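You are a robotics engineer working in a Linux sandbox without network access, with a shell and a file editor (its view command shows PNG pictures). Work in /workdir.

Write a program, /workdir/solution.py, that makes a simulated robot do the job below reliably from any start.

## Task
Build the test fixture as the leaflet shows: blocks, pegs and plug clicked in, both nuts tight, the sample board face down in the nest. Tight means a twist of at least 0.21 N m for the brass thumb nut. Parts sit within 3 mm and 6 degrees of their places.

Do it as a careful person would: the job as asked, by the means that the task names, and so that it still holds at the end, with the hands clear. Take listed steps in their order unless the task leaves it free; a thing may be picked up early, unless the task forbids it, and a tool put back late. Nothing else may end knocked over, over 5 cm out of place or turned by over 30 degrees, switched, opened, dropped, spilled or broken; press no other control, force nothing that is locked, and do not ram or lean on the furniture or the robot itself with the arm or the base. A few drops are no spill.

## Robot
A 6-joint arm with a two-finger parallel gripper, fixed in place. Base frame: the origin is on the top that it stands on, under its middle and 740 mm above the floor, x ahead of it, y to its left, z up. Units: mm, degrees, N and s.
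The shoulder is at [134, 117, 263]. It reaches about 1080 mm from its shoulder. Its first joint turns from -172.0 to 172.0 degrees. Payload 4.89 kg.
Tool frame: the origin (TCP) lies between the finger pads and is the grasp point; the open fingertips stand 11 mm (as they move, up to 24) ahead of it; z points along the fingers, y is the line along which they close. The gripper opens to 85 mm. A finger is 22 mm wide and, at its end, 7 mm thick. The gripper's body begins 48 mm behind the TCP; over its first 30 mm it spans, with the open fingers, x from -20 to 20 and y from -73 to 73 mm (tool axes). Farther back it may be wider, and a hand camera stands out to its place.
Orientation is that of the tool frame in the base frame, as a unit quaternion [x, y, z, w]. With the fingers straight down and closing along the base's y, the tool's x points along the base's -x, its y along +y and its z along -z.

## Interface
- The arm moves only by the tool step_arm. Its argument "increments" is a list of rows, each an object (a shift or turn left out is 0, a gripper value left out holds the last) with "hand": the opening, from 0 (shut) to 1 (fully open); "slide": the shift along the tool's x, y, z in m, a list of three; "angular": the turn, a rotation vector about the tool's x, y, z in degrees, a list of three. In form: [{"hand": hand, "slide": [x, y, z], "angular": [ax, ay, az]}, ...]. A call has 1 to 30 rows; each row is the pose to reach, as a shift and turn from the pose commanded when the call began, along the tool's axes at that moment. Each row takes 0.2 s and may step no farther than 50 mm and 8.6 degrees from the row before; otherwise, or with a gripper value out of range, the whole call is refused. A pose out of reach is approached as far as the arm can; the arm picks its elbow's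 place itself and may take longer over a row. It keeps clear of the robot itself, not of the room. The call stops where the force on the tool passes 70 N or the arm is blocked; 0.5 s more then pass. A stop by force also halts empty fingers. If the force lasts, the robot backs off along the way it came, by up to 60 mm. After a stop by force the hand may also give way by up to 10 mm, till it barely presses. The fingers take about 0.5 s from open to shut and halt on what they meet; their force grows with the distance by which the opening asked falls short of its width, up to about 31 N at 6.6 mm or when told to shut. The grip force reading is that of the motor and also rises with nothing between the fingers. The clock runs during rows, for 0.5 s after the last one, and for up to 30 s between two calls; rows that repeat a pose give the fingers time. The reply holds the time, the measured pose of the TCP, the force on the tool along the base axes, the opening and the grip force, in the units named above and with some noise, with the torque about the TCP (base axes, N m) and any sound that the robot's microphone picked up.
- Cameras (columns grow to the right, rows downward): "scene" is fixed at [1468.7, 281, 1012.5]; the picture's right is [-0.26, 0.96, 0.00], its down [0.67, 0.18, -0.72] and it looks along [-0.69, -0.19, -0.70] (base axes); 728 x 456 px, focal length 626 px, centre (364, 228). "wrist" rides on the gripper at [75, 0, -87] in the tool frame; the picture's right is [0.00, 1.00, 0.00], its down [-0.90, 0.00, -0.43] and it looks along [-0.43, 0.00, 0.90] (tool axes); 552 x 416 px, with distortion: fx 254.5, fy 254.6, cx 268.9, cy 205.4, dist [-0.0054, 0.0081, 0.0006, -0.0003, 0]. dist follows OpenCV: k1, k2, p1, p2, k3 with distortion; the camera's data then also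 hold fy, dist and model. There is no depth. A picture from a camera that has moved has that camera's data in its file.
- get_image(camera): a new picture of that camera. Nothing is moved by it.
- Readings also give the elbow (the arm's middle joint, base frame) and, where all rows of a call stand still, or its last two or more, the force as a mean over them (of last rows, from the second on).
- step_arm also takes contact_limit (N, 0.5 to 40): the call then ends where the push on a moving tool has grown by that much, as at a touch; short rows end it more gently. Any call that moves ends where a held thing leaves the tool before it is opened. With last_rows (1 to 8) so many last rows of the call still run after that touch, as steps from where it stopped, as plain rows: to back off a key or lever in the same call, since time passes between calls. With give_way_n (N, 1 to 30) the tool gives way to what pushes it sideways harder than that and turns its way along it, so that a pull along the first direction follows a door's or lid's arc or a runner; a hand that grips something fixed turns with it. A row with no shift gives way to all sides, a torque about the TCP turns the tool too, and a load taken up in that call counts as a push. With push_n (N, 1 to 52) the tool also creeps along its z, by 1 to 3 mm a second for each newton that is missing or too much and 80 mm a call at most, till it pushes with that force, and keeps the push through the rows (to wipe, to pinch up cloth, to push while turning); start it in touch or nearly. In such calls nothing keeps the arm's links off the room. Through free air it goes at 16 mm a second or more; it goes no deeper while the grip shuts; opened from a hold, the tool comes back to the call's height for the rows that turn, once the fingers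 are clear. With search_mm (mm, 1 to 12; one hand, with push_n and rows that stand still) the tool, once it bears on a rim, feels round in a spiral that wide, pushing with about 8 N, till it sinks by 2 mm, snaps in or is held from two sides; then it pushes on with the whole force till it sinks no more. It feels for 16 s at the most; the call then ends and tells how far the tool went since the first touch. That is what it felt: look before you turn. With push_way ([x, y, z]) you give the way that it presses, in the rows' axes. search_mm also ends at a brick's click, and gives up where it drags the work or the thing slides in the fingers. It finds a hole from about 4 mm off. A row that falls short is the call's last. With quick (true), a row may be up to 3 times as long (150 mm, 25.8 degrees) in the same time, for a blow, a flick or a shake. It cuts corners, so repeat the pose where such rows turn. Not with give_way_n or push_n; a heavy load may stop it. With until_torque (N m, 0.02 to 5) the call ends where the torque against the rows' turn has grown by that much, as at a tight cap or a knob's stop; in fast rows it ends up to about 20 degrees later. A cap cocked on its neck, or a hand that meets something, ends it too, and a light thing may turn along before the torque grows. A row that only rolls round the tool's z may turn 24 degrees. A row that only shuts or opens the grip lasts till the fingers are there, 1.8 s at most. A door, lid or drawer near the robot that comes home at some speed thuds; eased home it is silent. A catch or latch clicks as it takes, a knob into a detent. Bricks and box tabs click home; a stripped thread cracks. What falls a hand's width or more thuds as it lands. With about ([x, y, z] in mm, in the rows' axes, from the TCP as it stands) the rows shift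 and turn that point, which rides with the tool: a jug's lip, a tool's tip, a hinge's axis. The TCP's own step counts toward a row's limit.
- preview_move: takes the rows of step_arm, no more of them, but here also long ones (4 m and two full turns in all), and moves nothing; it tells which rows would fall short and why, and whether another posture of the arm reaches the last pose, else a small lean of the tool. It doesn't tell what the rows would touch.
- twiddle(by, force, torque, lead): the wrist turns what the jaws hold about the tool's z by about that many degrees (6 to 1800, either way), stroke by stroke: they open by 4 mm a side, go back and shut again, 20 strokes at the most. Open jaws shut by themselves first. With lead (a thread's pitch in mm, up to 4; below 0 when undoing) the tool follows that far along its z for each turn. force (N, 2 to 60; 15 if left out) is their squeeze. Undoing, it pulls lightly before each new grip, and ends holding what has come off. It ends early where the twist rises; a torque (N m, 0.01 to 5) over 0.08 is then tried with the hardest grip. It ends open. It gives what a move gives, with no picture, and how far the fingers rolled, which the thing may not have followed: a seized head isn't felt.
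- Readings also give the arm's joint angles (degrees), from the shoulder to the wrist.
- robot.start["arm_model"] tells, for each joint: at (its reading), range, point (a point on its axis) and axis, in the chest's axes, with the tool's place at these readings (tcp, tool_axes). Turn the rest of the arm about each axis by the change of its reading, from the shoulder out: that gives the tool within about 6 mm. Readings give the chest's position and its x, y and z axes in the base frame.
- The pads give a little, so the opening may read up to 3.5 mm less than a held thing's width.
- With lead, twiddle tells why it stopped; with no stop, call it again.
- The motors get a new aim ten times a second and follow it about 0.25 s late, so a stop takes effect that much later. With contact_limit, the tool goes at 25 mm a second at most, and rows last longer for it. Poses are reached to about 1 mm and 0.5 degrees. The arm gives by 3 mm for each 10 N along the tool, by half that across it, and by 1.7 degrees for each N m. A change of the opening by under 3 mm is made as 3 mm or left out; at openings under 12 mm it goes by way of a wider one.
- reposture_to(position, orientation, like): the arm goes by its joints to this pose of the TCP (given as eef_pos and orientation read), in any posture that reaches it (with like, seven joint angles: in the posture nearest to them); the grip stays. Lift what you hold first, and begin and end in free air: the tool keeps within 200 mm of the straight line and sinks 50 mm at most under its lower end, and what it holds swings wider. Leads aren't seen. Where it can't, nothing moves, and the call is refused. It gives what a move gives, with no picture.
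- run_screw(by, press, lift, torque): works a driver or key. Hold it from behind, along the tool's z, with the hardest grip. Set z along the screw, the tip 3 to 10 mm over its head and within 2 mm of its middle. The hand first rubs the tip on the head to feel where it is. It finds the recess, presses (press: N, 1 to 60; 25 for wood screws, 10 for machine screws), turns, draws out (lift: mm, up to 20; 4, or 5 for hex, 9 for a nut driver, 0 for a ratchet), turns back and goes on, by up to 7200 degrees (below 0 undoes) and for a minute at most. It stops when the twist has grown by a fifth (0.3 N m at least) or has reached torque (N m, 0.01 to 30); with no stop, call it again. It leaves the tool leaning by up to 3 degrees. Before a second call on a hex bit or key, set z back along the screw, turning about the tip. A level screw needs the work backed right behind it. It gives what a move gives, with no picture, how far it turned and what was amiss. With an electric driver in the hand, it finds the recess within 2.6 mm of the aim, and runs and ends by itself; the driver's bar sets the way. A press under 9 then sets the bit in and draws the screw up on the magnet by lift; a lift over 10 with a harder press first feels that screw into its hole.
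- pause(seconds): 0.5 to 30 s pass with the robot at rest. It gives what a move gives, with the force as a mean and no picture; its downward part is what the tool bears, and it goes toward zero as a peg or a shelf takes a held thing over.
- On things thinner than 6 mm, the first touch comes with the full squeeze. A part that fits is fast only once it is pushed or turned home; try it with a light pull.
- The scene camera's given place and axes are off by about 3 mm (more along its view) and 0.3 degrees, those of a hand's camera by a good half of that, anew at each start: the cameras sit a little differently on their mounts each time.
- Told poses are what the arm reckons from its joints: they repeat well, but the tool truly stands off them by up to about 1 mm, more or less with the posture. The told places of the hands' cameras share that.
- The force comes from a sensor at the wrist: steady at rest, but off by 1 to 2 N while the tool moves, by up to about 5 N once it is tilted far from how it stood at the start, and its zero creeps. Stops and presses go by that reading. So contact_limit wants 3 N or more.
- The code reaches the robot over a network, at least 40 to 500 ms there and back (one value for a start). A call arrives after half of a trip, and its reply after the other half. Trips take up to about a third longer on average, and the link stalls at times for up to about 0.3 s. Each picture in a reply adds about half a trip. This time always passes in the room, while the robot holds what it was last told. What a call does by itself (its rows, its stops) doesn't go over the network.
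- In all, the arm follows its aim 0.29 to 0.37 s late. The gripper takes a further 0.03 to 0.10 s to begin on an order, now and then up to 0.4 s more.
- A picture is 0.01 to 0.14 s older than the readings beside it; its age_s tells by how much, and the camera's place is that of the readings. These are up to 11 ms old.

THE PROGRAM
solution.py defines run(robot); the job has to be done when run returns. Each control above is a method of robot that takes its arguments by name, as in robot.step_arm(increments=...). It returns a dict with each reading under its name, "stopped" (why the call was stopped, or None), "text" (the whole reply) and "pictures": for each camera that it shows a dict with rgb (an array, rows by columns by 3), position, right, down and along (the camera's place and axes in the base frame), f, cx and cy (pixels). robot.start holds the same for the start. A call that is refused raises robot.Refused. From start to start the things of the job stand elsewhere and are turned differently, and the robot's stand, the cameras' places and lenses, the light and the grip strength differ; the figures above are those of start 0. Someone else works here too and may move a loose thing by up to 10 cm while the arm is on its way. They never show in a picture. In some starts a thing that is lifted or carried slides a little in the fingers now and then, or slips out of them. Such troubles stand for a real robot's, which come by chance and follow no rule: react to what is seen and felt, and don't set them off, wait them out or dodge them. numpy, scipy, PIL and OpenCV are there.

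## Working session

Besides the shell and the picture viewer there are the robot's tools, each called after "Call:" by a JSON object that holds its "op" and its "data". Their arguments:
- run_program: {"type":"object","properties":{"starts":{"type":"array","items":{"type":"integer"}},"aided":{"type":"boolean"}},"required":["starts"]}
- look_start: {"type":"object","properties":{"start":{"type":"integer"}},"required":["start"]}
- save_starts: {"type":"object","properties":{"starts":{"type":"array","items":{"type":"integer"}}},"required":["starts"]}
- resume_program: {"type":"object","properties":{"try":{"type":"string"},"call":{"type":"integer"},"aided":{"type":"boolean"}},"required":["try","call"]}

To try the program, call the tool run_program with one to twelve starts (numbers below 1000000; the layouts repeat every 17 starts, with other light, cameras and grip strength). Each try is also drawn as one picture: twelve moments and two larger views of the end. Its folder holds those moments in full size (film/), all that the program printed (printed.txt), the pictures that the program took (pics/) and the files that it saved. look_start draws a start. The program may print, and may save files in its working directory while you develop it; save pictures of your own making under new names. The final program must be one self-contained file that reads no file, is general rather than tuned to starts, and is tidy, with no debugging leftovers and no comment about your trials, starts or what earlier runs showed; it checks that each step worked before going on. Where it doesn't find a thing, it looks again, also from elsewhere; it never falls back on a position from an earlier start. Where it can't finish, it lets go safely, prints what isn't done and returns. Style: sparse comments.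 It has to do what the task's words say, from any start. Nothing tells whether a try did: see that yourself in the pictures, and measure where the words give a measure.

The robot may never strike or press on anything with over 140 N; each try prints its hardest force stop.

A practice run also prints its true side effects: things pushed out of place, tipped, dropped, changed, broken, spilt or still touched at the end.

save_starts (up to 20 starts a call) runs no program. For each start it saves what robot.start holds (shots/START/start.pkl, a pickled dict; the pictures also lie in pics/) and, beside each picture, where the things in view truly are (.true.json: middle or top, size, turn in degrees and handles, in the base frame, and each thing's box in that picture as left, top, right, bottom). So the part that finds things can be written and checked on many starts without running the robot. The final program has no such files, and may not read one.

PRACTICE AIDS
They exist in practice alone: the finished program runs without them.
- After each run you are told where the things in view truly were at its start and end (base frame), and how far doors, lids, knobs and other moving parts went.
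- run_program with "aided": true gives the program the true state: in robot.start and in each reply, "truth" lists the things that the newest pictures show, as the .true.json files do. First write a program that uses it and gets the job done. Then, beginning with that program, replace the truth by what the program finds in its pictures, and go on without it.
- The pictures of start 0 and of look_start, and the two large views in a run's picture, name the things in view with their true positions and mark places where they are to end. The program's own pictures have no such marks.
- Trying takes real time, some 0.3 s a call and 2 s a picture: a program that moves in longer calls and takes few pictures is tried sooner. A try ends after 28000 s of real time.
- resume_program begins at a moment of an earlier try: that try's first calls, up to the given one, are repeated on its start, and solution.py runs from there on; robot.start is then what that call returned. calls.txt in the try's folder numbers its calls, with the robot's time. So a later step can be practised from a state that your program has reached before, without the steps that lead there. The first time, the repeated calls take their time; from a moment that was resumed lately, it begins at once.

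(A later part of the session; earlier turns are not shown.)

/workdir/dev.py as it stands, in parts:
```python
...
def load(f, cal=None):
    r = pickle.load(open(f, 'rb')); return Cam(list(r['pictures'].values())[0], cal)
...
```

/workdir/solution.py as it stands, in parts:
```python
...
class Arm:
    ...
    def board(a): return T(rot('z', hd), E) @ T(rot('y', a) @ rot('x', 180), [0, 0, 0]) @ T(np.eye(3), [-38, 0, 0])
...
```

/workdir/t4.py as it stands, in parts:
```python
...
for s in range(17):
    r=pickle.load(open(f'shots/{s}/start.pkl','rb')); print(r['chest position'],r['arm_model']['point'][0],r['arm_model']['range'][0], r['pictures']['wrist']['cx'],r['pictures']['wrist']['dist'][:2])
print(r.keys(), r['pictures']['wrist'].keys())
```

View /workdir/v/a.png

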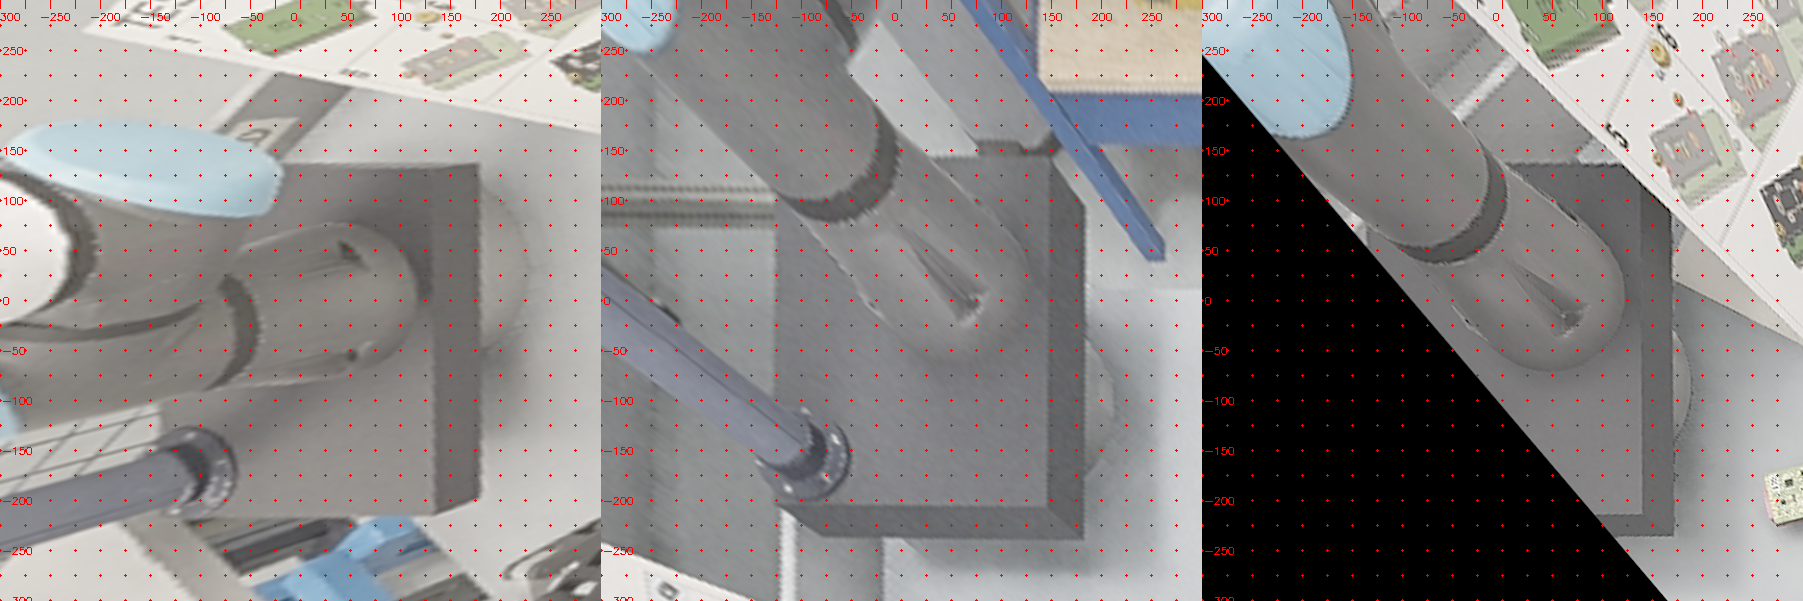

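```bash
cd /workdir && cat > src/a_geometry.py <<'E'
"""Builds the test fixture: blocks, springs, nest plate, nuts, pegs, plug and sample board."""
from functools import lru_cache
from itertools import product

import cv2
import numpy as np
from numpy.linalg import inv, norm
from scipy.optimize import least_squares
from scipy.spatial.transform import Rotation


class Trouble(Exception):
    """A step did not work out."""


class Lost(Trouble):
    """The held part has left the fingers."""


# ---------------------------------------------------------------- poses (4 x 4, mm, degrees)

def shift(x=0.0, y=0.0, z=0.0):
    pose = np.eye(4)
    pose[:3, 3] = x, y, z
    return pose


def turn(axis, degrees):
    i, j = {'x': (1, 2), 'y': (2, 0), 'z': (0, 1)}[axis]
    c, s = np.cos(np.radians(degrees)), np.sin(np.radians(degrees))
    pose = np.eye(4)
    pose[i, i], pose[i, j], pose[j, i], pose[j, j] = c, -s, s, c
    return pose


def nudge(six):
    pose = shift(*six[:3])
    pose[:3, :3] = Rotation.from_rotvec(six[3:6], degrees=True).as_matrix()
    return pose


def between(a, b):
    step = inv(a) @ b
    return np.r_[step[:3, 3], Rotation.from_matrix(step[:3, :3]).as_rotvec(degrees=True)]


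def flat(x, y, yaw, z=0.0):
    return shift(x, y, z) @ turn('z', yaw)


def raised(pose, dz):
    return shift(z=dz) @ pose


def apply(pose, points):
    return np.asarray(points, float) @ pose[:3, :3].T + pose[:3, 3]


def yaw_of(pose):
    return np.degrees(np.arctan2(pose[1, 0], pose[0, 0]))


def wrap(degrees, period=360):
    return (degrees + period / 2) % period - period / 2


def apart(a, b):
    return norm(a[:2, 3] - b[:2, 3])


def straight(a, b, step, twist):
    move = between(a, b)
    n = int(np.ceil(max(norm(move[:3]) / step, norm(move[3:]) / twist, 1e-6)))
    return [a @ nudge(move * k / n) for k in range(1, n + 1)]


DOWN = turn('y', 180)


# ---------------------------------------------------------------- the arm and its hand

SHOULDER = np.array([60.0, 0.0, 263.0])
UPPER, FORE, SIDE, WRIST, TOOL = 425.0, 392.0, 134.0, 100.0, 242.0
JOINT_RANGE = np.array([[-165, -85, 12, -55, 20, -172], [165, 105, 156, 262, 160, 172]])
LENS = shift(75, 0, -87) @ turn('y', -25.5)


def forward(q):
    """The tool's pose and the arm's corner points for the six joint angles."""
    waist = shift(*SHOULDER) @ turn('z', q[0])
    upper = waist @ turn('y', q[1])
    fore = upper @ shift(z=UPPER) @ turn('y', q[2])
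    wrist = fore @ shift(0, SIDE, FORE) @ turn('y', -q[3])
    tool = wrist @ shift(x=WRIST) @ turn('x', 90 - q[4]) @ DOWN @ turn('z', q[5]) @ shift(z=TOOL)
    corners = [apply(upper, [0, SIDE, 0]), apply(fore, [0, SIDE, 0]), fore[:3, 3],
               apply(fore, [0, 0, FORE]), wrist[:3, 3], apply(wrist, [WRIST, 0, 0])]
    return tool, np.array(corners)


def inverse(pose):
    """The joint angles for a tool pose, elbow up; None where there are none."""
    centre = apply(pose, [0, 0, -TOOL]) - SHOULDER
    radius = norm(centre[:2])
    if radius < SIDE + 5:
        return None
    waist = np.degrees(np.arctan2(centre[1], centre[0]) - np.arcsin(SIDE / radius))
    local = turn('z', -waist) @ pose
    z = local[:3, 2]
    swing = np.degrees(np.arccos(np.clip(z[1], -1, 1)))
    pitch = np.degrees(np.arctan2(-z[0], -z[2]))
    roll = yaw_of(inv(turn('y', pitch) @ turn('x', 90 - swing) @ DOWN) @ local)
    x, _, h = apply(turn('z', -waist), centre) - WRIST * turn('y', pitch)[:3, 0]
    cosine = (x * x + h * h - UPPER ** 2 - FORE ** 2) / (2 * UPPER * FORE)
    if abs(cosine) > 1:
        return None
    elbow = np.arccos(cosine)
    lift = np.degrees(np.arctan2(x, h) - np.arctan2(FORE * np.sin(elbow), UPPER + FORE * cosine))
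    elbow = np.degrees(elbow)
    return np.array([waist, lift, elbow, (lift + elbow - pitch + 76) % 360 - 76, swing, roll])


def in_range(q):
    return q is not None and (JOINT_RANGE[0] <= q).all() and (q <= JOINT_RANGE[1]).all()


def tip_ahead(opening):
    """How far the fingertips stand ahead of the TCP."""
    return np.sqrt(57.15 ** 2 - (opening / 2 - 5.5) ** 2) - 32.8


def finger_boxes(opening):
    """Each as two opposite corners in the tool frame; the two fingertips come first."""
    y, z = opening / 2, tip_ahead(opening)
    one = [((-11, y, z - 20), (11, y + 7.5, z)), ((-11, y, z - 38), (11, y + 15, z - 20)),
           ((-15, y + 4, z - 62), (15, y + 32, z - 38)), ((-20, 8, -92), (20, max(y + 32, 64), z - 62))]
    return [np.array(box) * (1, side, 1) for box in one for side in (1, -1)]


def skin(box, spacing):
    low, high = np.min(box, axis=0), np.max(box, axis=0)
    axes = [np.linspace(a, b, int(np.ceil((b - a) / spacing)) + 1) for a, b in zip(low, high)]
    points = np.array(list(product(*axes)))
    return points[((points == low) | (points == high)).any(axis=1)]


def balls(points, radius):
    return np.c_[points, np.full(len(points), radius)]


@lru_cache(maxsize=None)
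def hand_balls(opening):
    """The hand as balls (x, y, z, radius) whose radii include a safety margin."""
    fingers = finger_boxes(opening)
    boxes = [(box, 5, 0.0) for box in fingers[:2]] + [(box, 7, 1.0) for box in fingers[2:4]]
    boxes += [(box, 9, 2.5) for box in fingers[4:]]
    boxes += [(((-20, -30, -80), (20, 30, -48)), 10, 2.5), (((-50, -22, -122), (-30, 22, -78)), 10, 3.0),
              (((58, -22, -110), (90, 22, -74)), 10, 4.0)]
    axis = [(0, 0, z) for z in range(-260, -95, 15)]
    return np.vstack([balls(skin(box, gap), radius) for box, gap, radius in boxes] + [balls(axis, 46)])


def arm_balls(corners):
    links = ((0, 1, 70), (1, 2, 70), (2, 3, 58), (3, 4, 56), (4, 5, 54))
    return np.vstack([balls(np.linspace(corners[a], corners[b], 9), radius) for a, b, radius in links])


# ---------------------------------------------------------------- the kit

def prism(lx, ly, z0, z1, x=0.0, y=0.0, round_=False):
    return x, y, z0, z1, lx, ly, round_


def disc(diameter, z0, z1, x=0.0, y=0.0):
    return prism(diameter, diameter, z0, z1, x, y, True)


BASE_TOP, TRAY_TOP, PLATE_THICK, SPRING_HIGH, TONGUE = 34.0, 14.0, 10.0, 22.0, 8.0
NEST_X = -17.5
THREADED = ((-97.5, -50.0), (62.5, 50.0))
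PLAIN = ((-97.5, 50.0), (62.5, -50.0))
SLOTS = {'red': (-46.5, 0, 8.5, 36.5), 'yellow': (-29.5, 0, 8.5, 36.5), 'blue': (-12.5, 0, 8.5, 36.5),
         'coupler': (10.5, -8, 12.6, 24.6), 'plug': (106.5, 0, 8.5, 24.5)}
SOCKETS = ((-30, 36), (-30, -36), (30, 19), (30, -36))
BLOCK = [prism(12, 44, 0, 14), prism(8, 36, -8, 0), prism(3, 38, 14, 26)]
SHAPES = {
    'stand': [prism(284, 362, 0, 106, 5, -35), disc(160, 0, 345, 60, 0), disc(70, 0, 1500, -90, -160)],
    'table': [prism(4000, 4000, -200, 0)],
    'base': [prism(250, 155, 0, BASE_TOP), prism(304, 26, 0, 8)]
            + [disc(8, BASE_TOP, 82, *at) for at in THREADED] + [disc(8, BASE_TOP, 75, *at) for at in PLAIN],
    'plate': [prism(190, 130, 0, 10), prism(14, 30, 10, 32, -50, 0), prism(14, 30, 10, 32, 50, -7),
              prism(6, 52, 10, 15, -40, 0)],
    'leaflet': [prism(450, 324, -8, 10, 0, 152)],
    'block tray': [prism(200, 70, 0, TRAY_TOP)],
    'spring tray': [prism(220, 100, 0, TRAY_TOP)],
    'rest': [prism(100, 36, 0, TRAY_TOP)],
    'red': BLOCK, 'yellow': BLOCK, 'blue': BLOCK,
    'coupler': [prism(20, 32, 0, 14), prism(12, 24, -8, 0), disc(17, 14, 17)],
    'plug': [prism(16, 34, 0, 34), prism(8, 24, -8, 0)],
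    'peg': [prism(14, 14, 0, 16), prism(8, 8, -8, 0)],
    'spring': [disc(16, 0, SPRING_HIGH)],
    'nut': [disc(27.5, 0, 15)],
    'board': [prism(51.3, 56, -2, 2, -16.35, 0), prism(32.7, 39, -2, 2, 25.65, 8.5),
              prism(25, 36, 2, 7, 26.5, 8.5), prism(12, 16, 2, 8.5, 3.7, -20.3)],
}
LEAFLET_LEAN = 61.0


def kind_of(name):
    return name.rstrip(' 0123456789')


def part_balls(kind):
    return np.vstack([balls(skin(((x - lx / 2, y - ly / 2, z0), (x + lx / 2, y + ly / 2, z1)), 8), 0)
                      for x, y, z0, z1, lx, ly, _ in SHAPES[kind]])


class Room:
    """Where the things are, and how near the arm comes to them."""

    def __init__(self):
        self.at = {'stand': np.eye(4), 'table': np.eye(4)}

    def solids(self, without=()):
        rows = [(inv(pose @ shift(x, y, (z0 + z1) / 2)), (lx / 2, ly / 2, (z1 - z0) / 2), lx / 2 * round_)
                for name, pose in self.at.items() if name not in without
                for x, y, z0, z1, lx, ly, round_ in SHAPES[kind_of(name)]]
        return [np.array(column) for column in zip(*rows)]

    @staticmethod
    def gap(solids, spheres):
        """The least distance between the spheres and the solids, up to 40 mm."""
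        def distance(points, frames, half, corner):
            local = points @ frames[:, :3, :3].transpose(0, 2, 1) + frames[:, None, :3, 3]
            out = np.abs(local) - half[:, None]
            side = out[..., :2] + corner[:, None, None]
            side = norm(np.maximum(side, 0), axis=2) + np.minimum(side.max(axis=2), 0) - corner[:, None]
            top = out[..., 2]
            return np.hypot(np.maximum(side, 0), np.maximum(top, 0)) + np.minimum(np.maximum(side, top), 0)

        middle = spheres[:, :3].mean(axis=0)
        reach = (norm(spheres[:, :3] - middle, axis=1) + spheres[:, 3]).max()
        near = distance(middle[None], *solids)[:, 0] < reach + 40
        if not near.any():
            return 40.0
        return min(40.0, (distance(spheres[:, :3], *(s[near] for s in solids)) - spheres[:, 3]).min())

    def clearance(self, poses, opening, load=None, without=()):
        """The least gap of hand, load and arm over the tool poses; very negative if one is out of reach."""
        joints = [inverse(pose) for pose in poses]
        if not all(in_range(q) for q in joints):
            return -1000.0
        for_hand, for_arm = self.solids(without), self.solids((*without, 'stand'))
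        hand = hand_balls(round(opening))
        if load is not None:
            hand = np.vstack([hand, load])
        least = 40.0
        for pose, q in zip(poses, joints):
            placed = np.c_[apply(pose, hand[:, :3]), hand[:, 3]]
            arm = arm_balls(forward(q)[1])
            own = norm(placed[::4, None, :3] - arm[None, :27, :3], axis=2) - placed[::4, 3:] - arm[:27, 3]
            least = min(least, self.gap(for_hand, placed), self.gap(for_arm, arm), own.min() + 14)
            if least < -10:
                break
        return least
E
cat > src/b_arm.py <<'E'


# ---------------------------------------------------------------- moving

class Arm:
    def __init__(self, robot, room):
        self.robot, self.room = robot, room
        self.load = None
        self.take(robot.start)
        self.aim = self.pose

    def take(self, reply):
        self.reply = reply
        self.pose = shift(*reply['eef_pos'])
        self.pose[:3, :3] = Rotation.from_quat(reply['orientation']).as_matrix()
        self.opening = reply['opening']
        self.force, self.torque = np.array(reply['wrist_force']), np.array(reply['torque'])

    def heard(self, word):
        return any(word in line for line in self.reply['text'].split('\n') if 'heard' in line)

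    def call(self, poses, opening=None, **options):
        """One call through the tool poses; returns why it stopped, or None."""
        rows = []
        for pose in poses:
            move = between(self.aim, pose)
            rows.append({'slide': (move[:3] / 1000).tolist(), 'angular': move[3:].tolist()})
            if opening is not None:
                rows[-1]['hand'] = float(np.clip(opening / 85, 0, 1))
        before = self.opening
        self.take(self.robot.step_arm(increments=rows, **options))
        text, stopped = self.reply['text'], self.reply['stopped']
        off = between(poses[-1], self.pose)
        if not stopped and 'out of reach' in text:
            stopped = 'out of reach'
        astray = norm(off[:3]) > 4 or norm(off[3:]) > 2
        self.aim = self.pose if stopped or astray or 'commanded pose' in text or 'push_n' in options else poses[-1]
        if self.load is not None and opening is None and (self.opening < before - 4 or 'left' in (stopped or '')):
            raise Lost('it left the fingers')
        if stopped and 'passed its limit' in stopped:
            raise Trouble('the hand ran into something')
        return stopped

    def follow(self, poses, opening=None, **options):
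        for k in range(0, len(poses), 28):
            stopped = self.call(poses[k:k + 28], opening, **options)
            if stopped:
                return stopped
        return None

    def line(self, goal, step=20, twist=6, rest=0, **options):
        return self.follow(straight(self.aim, goal, step, twist) + [goal] * rest, **options)

    def settle(self, goal, **options):
        """Goes straight to the goal and takes out what is left of the error."""
        if self.line(goal, step=12, rest=1, **options):
            raise Trouble('something is in the way')
        for _ in range(3):
            off = between(goal, self.pose)
            if np.abs(self.pose[:3, 3] - goal[:3, 3]).max() < 0.62 and np.abs(off[3:]).max() < 0.45:
                break
            self.aim = self.pose
            self.line(goal, rest=1)

    def set_opening(self, opening):
        self.call([self.aim], opening)

    def route(self, goal, opening):
        """Tool poses to the goal through free air, in joint space and over higher stations if need be."""
        start = self.aim
        need = min(12, *(self.room.clearance([end], opening, self.load) - 1 for end in (start, goal)))
        for lift in (0, 25, 50, 90, 140, 200, 280):
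            level = min(start[2, 3], goal[2, 3]) + lift
            first, last = (raised(end, max(0, level - end[2, 3])) for end in (start, goal))
            q0, q1 = inverse(first), inverse(last)
            if q0 is None or q1 is None:
                continue
            for bow in (0, 20, 45):
                way = straight(start, first, 25, 8) + self.sweep(q0, q1, bow) + straight(last, goal, 25, 8)
                if self.room.clearance(way[1:], opening, self.load) >= max(need, -3):
                    return way
        return None

    @staticmethod
    def sweep(q0, q1, bow):
        count = int(np.abs(q1 - q0).max() / 7) + 2
        while True:
            way = [raised(forward(q0 + t * (q1 - q0))[0], bow * np.sin(np.pi * t)) for t in np.linspace(0, 1, count)]
            steps = np.array([between(a, b) for a, b in zip(way, way[1:])])
            if norm(steps[:, :3], axis=1).max() <= 34 and norm(steps[:, 3:], axis=1).max() <= 7.5:
                return way[1:]
            count += 1 + count // 5

    def travel(self, goal, opening=None):
        way = self.route(goal, self.opening if opening is None else opening)
        if way is None:
            raise Trouble('no free way')
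        stopped = self.follow(way + [goal], opening)
        if stopped:
            raise Trouble(stopped)

    def effort(self, goal):
        q0, q1 = inverse(self.aim), inverse(goal)
        return 0.0 if q0 is None else np.abs(q1 - q0).max()
E
cat > src/c_eye.py <<'E'


# ---------------------------------------------------------------- seeing

# hue from, hue to, saturation from, saturation to, least brightness (the table has 1)
COLOURS = {
    'base': (78, 128, 0.17, 1, 0.3), 'pink': (312, 356, 0.10, 0.58, 0.4),
    'red': (346, 374, 0.56, 1, 0.3), 'yellow': (40, 62, 0.5, 1, 0.5), 'blue': (205, 240, 0.4, 1, 0.2),
    'orange': (16, 38, 0.42, 1, 0.5), 'plug': (250, 295, 0.25, 1, 0.2), 'spring': (128, 170, 0.35, 1, 0.15),
    'nut': (34, 62, 0.16, 1, 0.4), 'face': (52, 100, 0.1, 0.7, 0.5),
}


def tint_of(images):
    """The colour in which a camera shows the grey table."""
    pixels = np.vstack([image.reshape(-1, 3)[::7] for image in images]).astype(np.float32)
    pixels = pixels[(pixels.min(axis=1) > 75) & (pixels.max(axis=1) < 245)]
    chroma = pixels / pixels.mean(axis=1, keepdims=True)
    cast = np.median(chroma, axis=0)
    for _ in range(3):
        grey = norm(chroma - cast, axis=1) < 0.08
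        cast = np.median(chroma[grey], axis=0)
    return cast * np.median(pixels[grey])


class View:
    """One picture with its camera."""

    def __init__(self, picture, tool=None, opening=0.0):
        self.rgb, self.tool = picture['rgb'], tool
        u, _, vt = np.linalg.svd(np.array([picture['right'], picture['down'], picture['along']]).T)
        self.told = shift(*picture['position'])
        self.told[:3, :3] = u @ vt
        self.focal = np.array([picture['f'], picture.get('fy', picture['f'])])
        self.centre = np.array([picture['cx'], picture['cy']])
        self.dist = picture.get('dist', [0] * 5)
        self.smooth = cv2.GaussianBlur(self.rgb.astype(np.float32), (0, 0), 0.6)
        self.correct(np.zeros(6))
        self.balance(tint_of([self.rgb]) if tool is None else np.full(3, 160.0))
        self.free = np.zeros(self.rgb.shape[:2], np.uint8)
        self.free[4:-4, 4:-4] = 1
        if tool is not None:
            for box in finger_boxes(opening) + [((-20, -40, -75), (20, 40, -48))]:
                corners = np.array(list(product(*zip(*box))))
                self.hide(apply(tool, np.maximum(corners, (-99, -99, -80))))

    def correct(self, six):
        self.pose = self.told @ nudge(six)

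    def balance(self, tint):
        self.hsv = cv2.cvtColor((self.smooth / tint).astype(np.float32), cv2.COLOR_RGB2HSV)
        self.fields = {}

    def hide(self, points):
        hull = cv2.convexHull(np.round(self.project(points)).astype(np.int32))
        cv2.fillConvexPoly(self.free, hull, 0)
        cv2.polylines(self.free, [hull], True, 0, 5)

    def project(self, points):
        local = (np.asarray(points, float) - self.pose[:3, 3]) @ self.pose[:3, :3]
        x, y = np.moveaxis(local[..., :2] / np.maximum(local[..., 2:], 1.0), -1, 0)
        k1, k2, p1, p2, k3 = self.dist
        r2 = np.minimum(x * x + y * y, 4)
        gain = 1 + r2 * (k1 + r2 * (k2 + r2 * k3))
        return np.stack([x * gain + 2 * p1 * x * y + p2 * (r2 + 2 * x * x),
                         y * gain + p1 * (r2 + 2 * y * y) + 2 * p2 * x * y], axis=-1) * self.focal + self.centre

    @staticmethod
    def pick(image, pixels, mode=cv2.INTER_LINEAR):
        pixels = np.clip(np.atleast_3d(pixels.T).T if pixels.ndim == 2 else pixels, -9, 9999).astype(np.float32)
        return cv2.remap(image, pixels, None, mode)

    def shows(self, pixels):
        u, v = np.moveaxis(np.clip(np.round(pixels), 0, np.array(self.free.shape[::-1]) - 1).astype(int), -1, 0)
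        return self.free[v, u] > 0

    def field(self, colour):
        if colour not in self.fields:
            hue, saturation, value = np.moveaxis(self.hsv, -1, 0)
            if colour == 'dark':
                mask = (value < 0.62) & (saturation < 0.3) | (value < 0.25)
            elif colour == 'white':
                mask = (value > 1.13) & (saturation < 0.13)
            else:
                h0, h1, s0, s1, v0 = COLOURS[colour]
                mask = ((hue - h0) % 360 <= h1 - h0) & (saturation >= s0) & (saturation <= s1) & (value >= v0)
            self.fields[colour] = mask.astype(np.float32)
        return self.fields[colour]

    def share(self, colour, points):
        """The share of those points in sight that have the colour, and the share that are in sight."""
        pixels = self.project(points)
        seen = self.shows(pixels)
        if not seen.any():
            return 0.0, 0.0
        return self.pick(self.field(colour), pixels[seen][None]).mean(), seen.mean()

    def edges(self, model, reach):
        """For outline points (place, tangent, wall): the nearest edges, their normals and which are usable."""
        place, tangent, wall = model[:, :3], model[:, 3:6], model[:, 6:9]
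        pixels = self.project(place)
        along = self.project(place + 0.5 * tangent) - pixels
        along /= norm(along, axis=1, keepdims=True) + 1e-9
        across = along[:, ::-1] * (-1, 1)
        offsets = np.arange(-reach - 1, reach + 1.01, 0.25)
        line = pixels[:, None] + offsets[:, None] * across[:, None]
        profile = sum(self.pick(self.smooth, line + k * along[:, None], cv2.INTER_CUBIC) for k in (-1, 0, 1)) / 3
        slope, offsets = norm(profile[:, 6:] - profile[:, :-6], axis=2), offsets[3:-3]
        inner = slope[:, 1:-1]
        peaks = inner * (inner >= slope[:, :-2]) * (inner > slope[:, 2:])
        k = 1 + np.argmax(peaks * np.exp(-0.5 * (offsets[1:-1] / reach) ** 2), axis=1)
        rows = np.arange(len(k))
        a, b, c = slope[rows, k - 1], slope[rows, k], slope[rows, k + 1]
        found = offsets[k] + 0.25 * np.clip(0.5 * (a - c) / np.minimum(a - 2 * b + c, -1e-6), -1, 1)
        facing = (np.cross(wall, tangent) * (self.pose[:3, 3] - place)).sum(axis=1) > 0
        width = np.abs(((self.project(place + wall) - pixels) * across).sum(axis=1))
        usable = self.shows(pixels) & ~(facing & (width > 0.6) & (width < 3.5))
        return pixels + found[:, None] * across, across, usable, usable & (peaks.max(axis=1) > 8)


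def outline(corners, z, wall, spacing=4.0):
    """Points on a level polygon, anticlockwise round solids and clockwise round holes."""
    rows = []
    for a, b in zip(np.array(corners, float), np.roll(corners, -1, axis=0)):
        length = norm(b - a)
        for t in np.linspace(1.5, length - 1.5, max(3, int(length / spacing))) / length:
            rows.append([*(a + t * (b - a)), z, *((b - a) / length), 0, 0, 0, -wall])
    return np.array(rows)


def oblong(lx, ly, z, wall, x=0.0, y=0.0, hole=False, spacing=4.0):
    corners = np.array([(-1, -1), (1, -1), (1, 1), (-1, 1)]) * (lx / 2, ly / 2) + (x, y)
    return outline(corners[::-1] if hole else corners, z, wall, spacing)


def ring(diameter, z, wall, x=0.0, y=0.0, hole=False, count=20):
    angle = np.arange(count) * 2 * np.pi / count
    c, s, way, one = np.cos(angle), np.sin(angle), -1 if hole else 1, np.ones(count)
    return np.c_[x + c * diameter / 2, y + s * diameter / 2, z * one, -s * way, c * way, 0 * one,
                 0 * one, 0 * one, -wall * one]


def posed(pose, model):
    return np.c_[apply(pose, model[:, :3]), model[:, 3:6] @ pose[:3, :3].T, model[:, 6:9] @ pose[:3, :3].T]


def fit(views, build, count, reaches=(6, 3, 2, 2), stiffness=0.03):
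    """Fits the parameters of build(x), an outline, to the views; also gives the share of it that matches."""
    x = np.zeros(count)
    for reach in reaches:
        model = build(x)
        found = [view.edges(model, reach) for view in views]

        def misses(x):
            place = build(x)[:, :3]
            return np.concatenate([((view.project(place[good]) - pixels[good]) * across[good]).sum(axis=1)
                                   for view, (pixels, across, _, good) in zip(views, found)])

        x = least_squares(lambda x: np.r_[misses(x), stiffness * x], x, loss='cauchy', f_scale=0.2 * reach,
                          max_nfev=25).x
    usable = sum(entry[2].sum() for entry in found)
    return x, (np.abs(misses(x)) < 0.7).sum() / max(usable, 12)


def fit_flat(views, model, pose, **options):
    """Refines a pose by sliding and turning it on a level."""
    def moved(x):
        return flat(*(pose[:2, 3] + x[:2]), x[2]) @ shift(*-pose[:2, 3]) @ pose

    x, quality = fit(views, lambda x: posed(moved(x), model), 3, **options)
    return moved(x), quality


def top_view(views, colour, frame, size, z, cell):
    """A map of the colour on a level: 1 where it is, -1 where it is not, 0 where no view shows the place."""
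    x, y = np.meshgrid(*(np.arange(-(half // cell), half // cell + 1) * cell for half in np.array(size) / 2))
    points = apply(frame, np.stack([x, y, 0 * x], axis=-1))
    points[..., 2] = z
    result, steepest = np.zeros(x.shape, np.float32), np.zeros(x.shape)
    for view in views:
        pixels, ray = view.project(points), view.pose[:3, 3] - points
        steep = ray[..., 2] / norm(ray, axis=-1) ** 2 * view.shows(pixels)
        result = np.where(steep > steepest, 2 * view.pick(view.field(colour), pixels) - 1, result)
        steepest = np.maximum(steepest, steep)
    return result


def match(views, pattern, frame, size, yaws, cell=2.0, allowed=None):
    """The best place of a pattern in an area round the frame, and its score from -1 to 1.

    A pattern lists (colour, height, weight, lx, ly, x, y): oblongs that should or should not have a colour.
    """
    half = int(max(np.hypot(abs(x) + lx / 2, abs(y) + ly / 2) for *_, lx, ly, x, y in pattern) / cell) + 2
    gx, gy = np.meshgrid(*[np.arange(-half, half + 1) * cell] * 2)
    stamps = {}
    for colour, z, weight, lx, ly, x, y in pattern:
        stamp = stamps.setdefault((colour, z), np.zeros(gx.shape, np.float32))
        stamp[(np.abs(gx - x) <= lx / 2) & (np.abs(gy - y) <= ly / 2)] = weight
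    total = sum(np.abs(stamp).sum() for stamp in stamps.values())
    padded = np.array(size) + 2 * half * cell
    maps = {key: top_view(views, key[0], frame, padded, key[1], cell) for key in stamps}
    best, place = -2.0, None
    for yaw in yaws:
        spin = cv2.getRotationMatrix2D((half, half), -float(yaw), 1)
        score = sum(cv2.matchTemplate(maps[key], cv2.warpAffine(stamp, spin, stamp.shape), cv2.TM_CCORR)
                    for key, stamp in stamps.items()) / total
        x, y = np.meshgrid(*((np.arange(n) - n // 2) * cell for n in score.shape[::-1]))
        if allowed is not None:
            score[~allowed(apply(frame, np.stack([x, y, 0 * x], axis=-1)))] = -1
        k = np.unravel_index(np.argmax(score), score.shape)
        if score[k] > best:
            best, place = score[k], frame @ flat(x[k], y[k], yaw)
    return flat(*place[:2, 3], yaw_of(place)), best
E
cat > src/ex12.py <<'E'

import pickle
def run(robot):
    room = Room(); arm = Arm(robot, room)
    arm.line(raised(arm.aim, max(1, 340 - arm.aim[2, 3])), step=30)
    def snap(name, cam='wrist'):
        r = robot.get_image(camera=cam); r['tool'] = arm.pose; r['opening'] = arm.opening
        pickle.dump(r, open(name + '.pkl', 'wb')); cv2.imwrite(name + '.png', r['pictures'][cam]['rgb'][..., ::-1])
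        return r['pictures'][cam]
    v = View(snap('scene', 'scene'))
    base, sc = match([v], [('base', 34, -1, 280, 185, 0, 0), ('base', 34, 1, 250, 155, 0, 0)], np.eye(4), (1800, 1800), range(0, 180, 5), 5.0)
    if apply(inv(base), [0, 0, 0])[1] < 0: base = base @ turn('z', 180)
    print(base[:2, 3], yaw_of(base), sc)
    def station(p, height, headings, tilts=(0, 10, 20, 30, 45)):
        best = None
        for h, t in product(headings, tilts):
            R = turn('z', h) @ DOWN @ turn('y', t)
            eye = R @ LENS @ turn('y', 14)
            goal = shift(*(p - eye[:3, 2] * height - eye[:3, 3])) @ R
            if room.clearance([goal], 0) > 10:
                cost = abs(t) * 10 + arm.effort(goal)
                if best is None or cost < best[0]: best = cost, goal
        return best[1]
    y = yaw_of(base)
    for i, X in enumerate((0, -270, 290)):
        arm.travel(station(apply(base, [X, 20, 0]), 440, (y + 90, y - 90)), 0); snap(f'high{i}')
    arm.travel(station(apply(base, [0, 0, 0]), 440, (y, y + 180)), 0); snap('high3')
    for i, h in enumerate((0, 90, 180, -90)):
        try:
            g = station(apply(base, [0, 0, 34]), 230, (y + h,), (-10,))
        except TypeError: continue
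        if h == -90: continue
        arm.travel(g); snap(f'cal{i}')
E
cat src/a_geometry.py src/b_arm.py src/c_eye.py src/ex12.py > solution.py; python - <<'E'
exec(open('/workdir/solution.py').read())
r=pickle.load(open('shots/0/start.pkl','rb'))
P=shift(*r['eef_pos']);P[:3,:3]=Rotation.from_quat(r['orientation']).as_matrix()
q=inverse(P);print(q,r['joint angles']);print((forward(q)[0]-P).round(3),forward(q)[1].round(),r['elbow'])
import time
for s in range(17):
    r=pickle.load(open(f'shots/{s}/start.pkl','rb')); v=View(r['pictures']['scene']);t=time.time()
    base, sc = match([v], [('base', 34, -1, 280, 185, 0, 0), ('base', 34, 1, 250, 155, 0, 0)], np.eye(4), (1800, 1800), range(0, 180, 5), 5.0)
    print(s,base[:2,3],yaw_of(base),sc,time.time()-t)
E
```

```text
[-32.33892528  11.89022097 103.08499537 114.87833689  90.06120113
 -32.22428202] [-32.3, 11.9, 0.0, 103.1, 114.9, 90.0, -32.3]
[[ 0.  0.  0.  0.]
 [-0. -0. -0.  0.]
 [-0. -0.  0.  0.]
 [ 0.  0.  0.  0.]] [[ 132.  113.  263.]
 [ 206.   66.  679.]
 [ 134.  -47.  679.]
 [ 434. -237.  513.]
 [ 506. -124.  513.]
 [ 590. -177.  513.]] [138.0, -40.9, 679.1]
0 [460.  90.] 45.0 0.90049446 0.18854856491088867
1 [ 315. -460.] 90.0 0.9064842 0.17910432815551758
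2 [475.  80.] 45.0 0.91344595 0.16515517234802246
3 [465.  80.] 45.0 0.9020965 0.1737203598022461
4 [460.  80.] 45.0 0.83082455 0.1661989688873291
5 [460.  95.] 45.0 0.34239888 0.1641380786895752
6 [475.  85.] 45.0 0.92144704 0.1672344207763672
7 [465.  80.] 45.0 0.8837606 0.1697549819946289
8 [ 325. -460.] 90.0 0.88304585 0.16579747200012207
9 [475.  85.] 45.0 0.82968867 0.17557835578918457
10 [470.  85.] 45.0 0.9157936 0.17125844955444336
11 [ 320. -460.] 90.0 0.89445996 0.17230701446533203
12 [475. 100.] 45.0 0.6673554 0.17242956161499023
13 [470.  85.] 45.0 0.9013526 0.18283915519714355
14 [480.  80.] 45.0 0.90419894 0.16592812538146973
15 [475.  85.] 45.0 0.9106639 0.1720898151397705
16 [475.  90.] 45.0 0.91915506 0.17412161827087402
```

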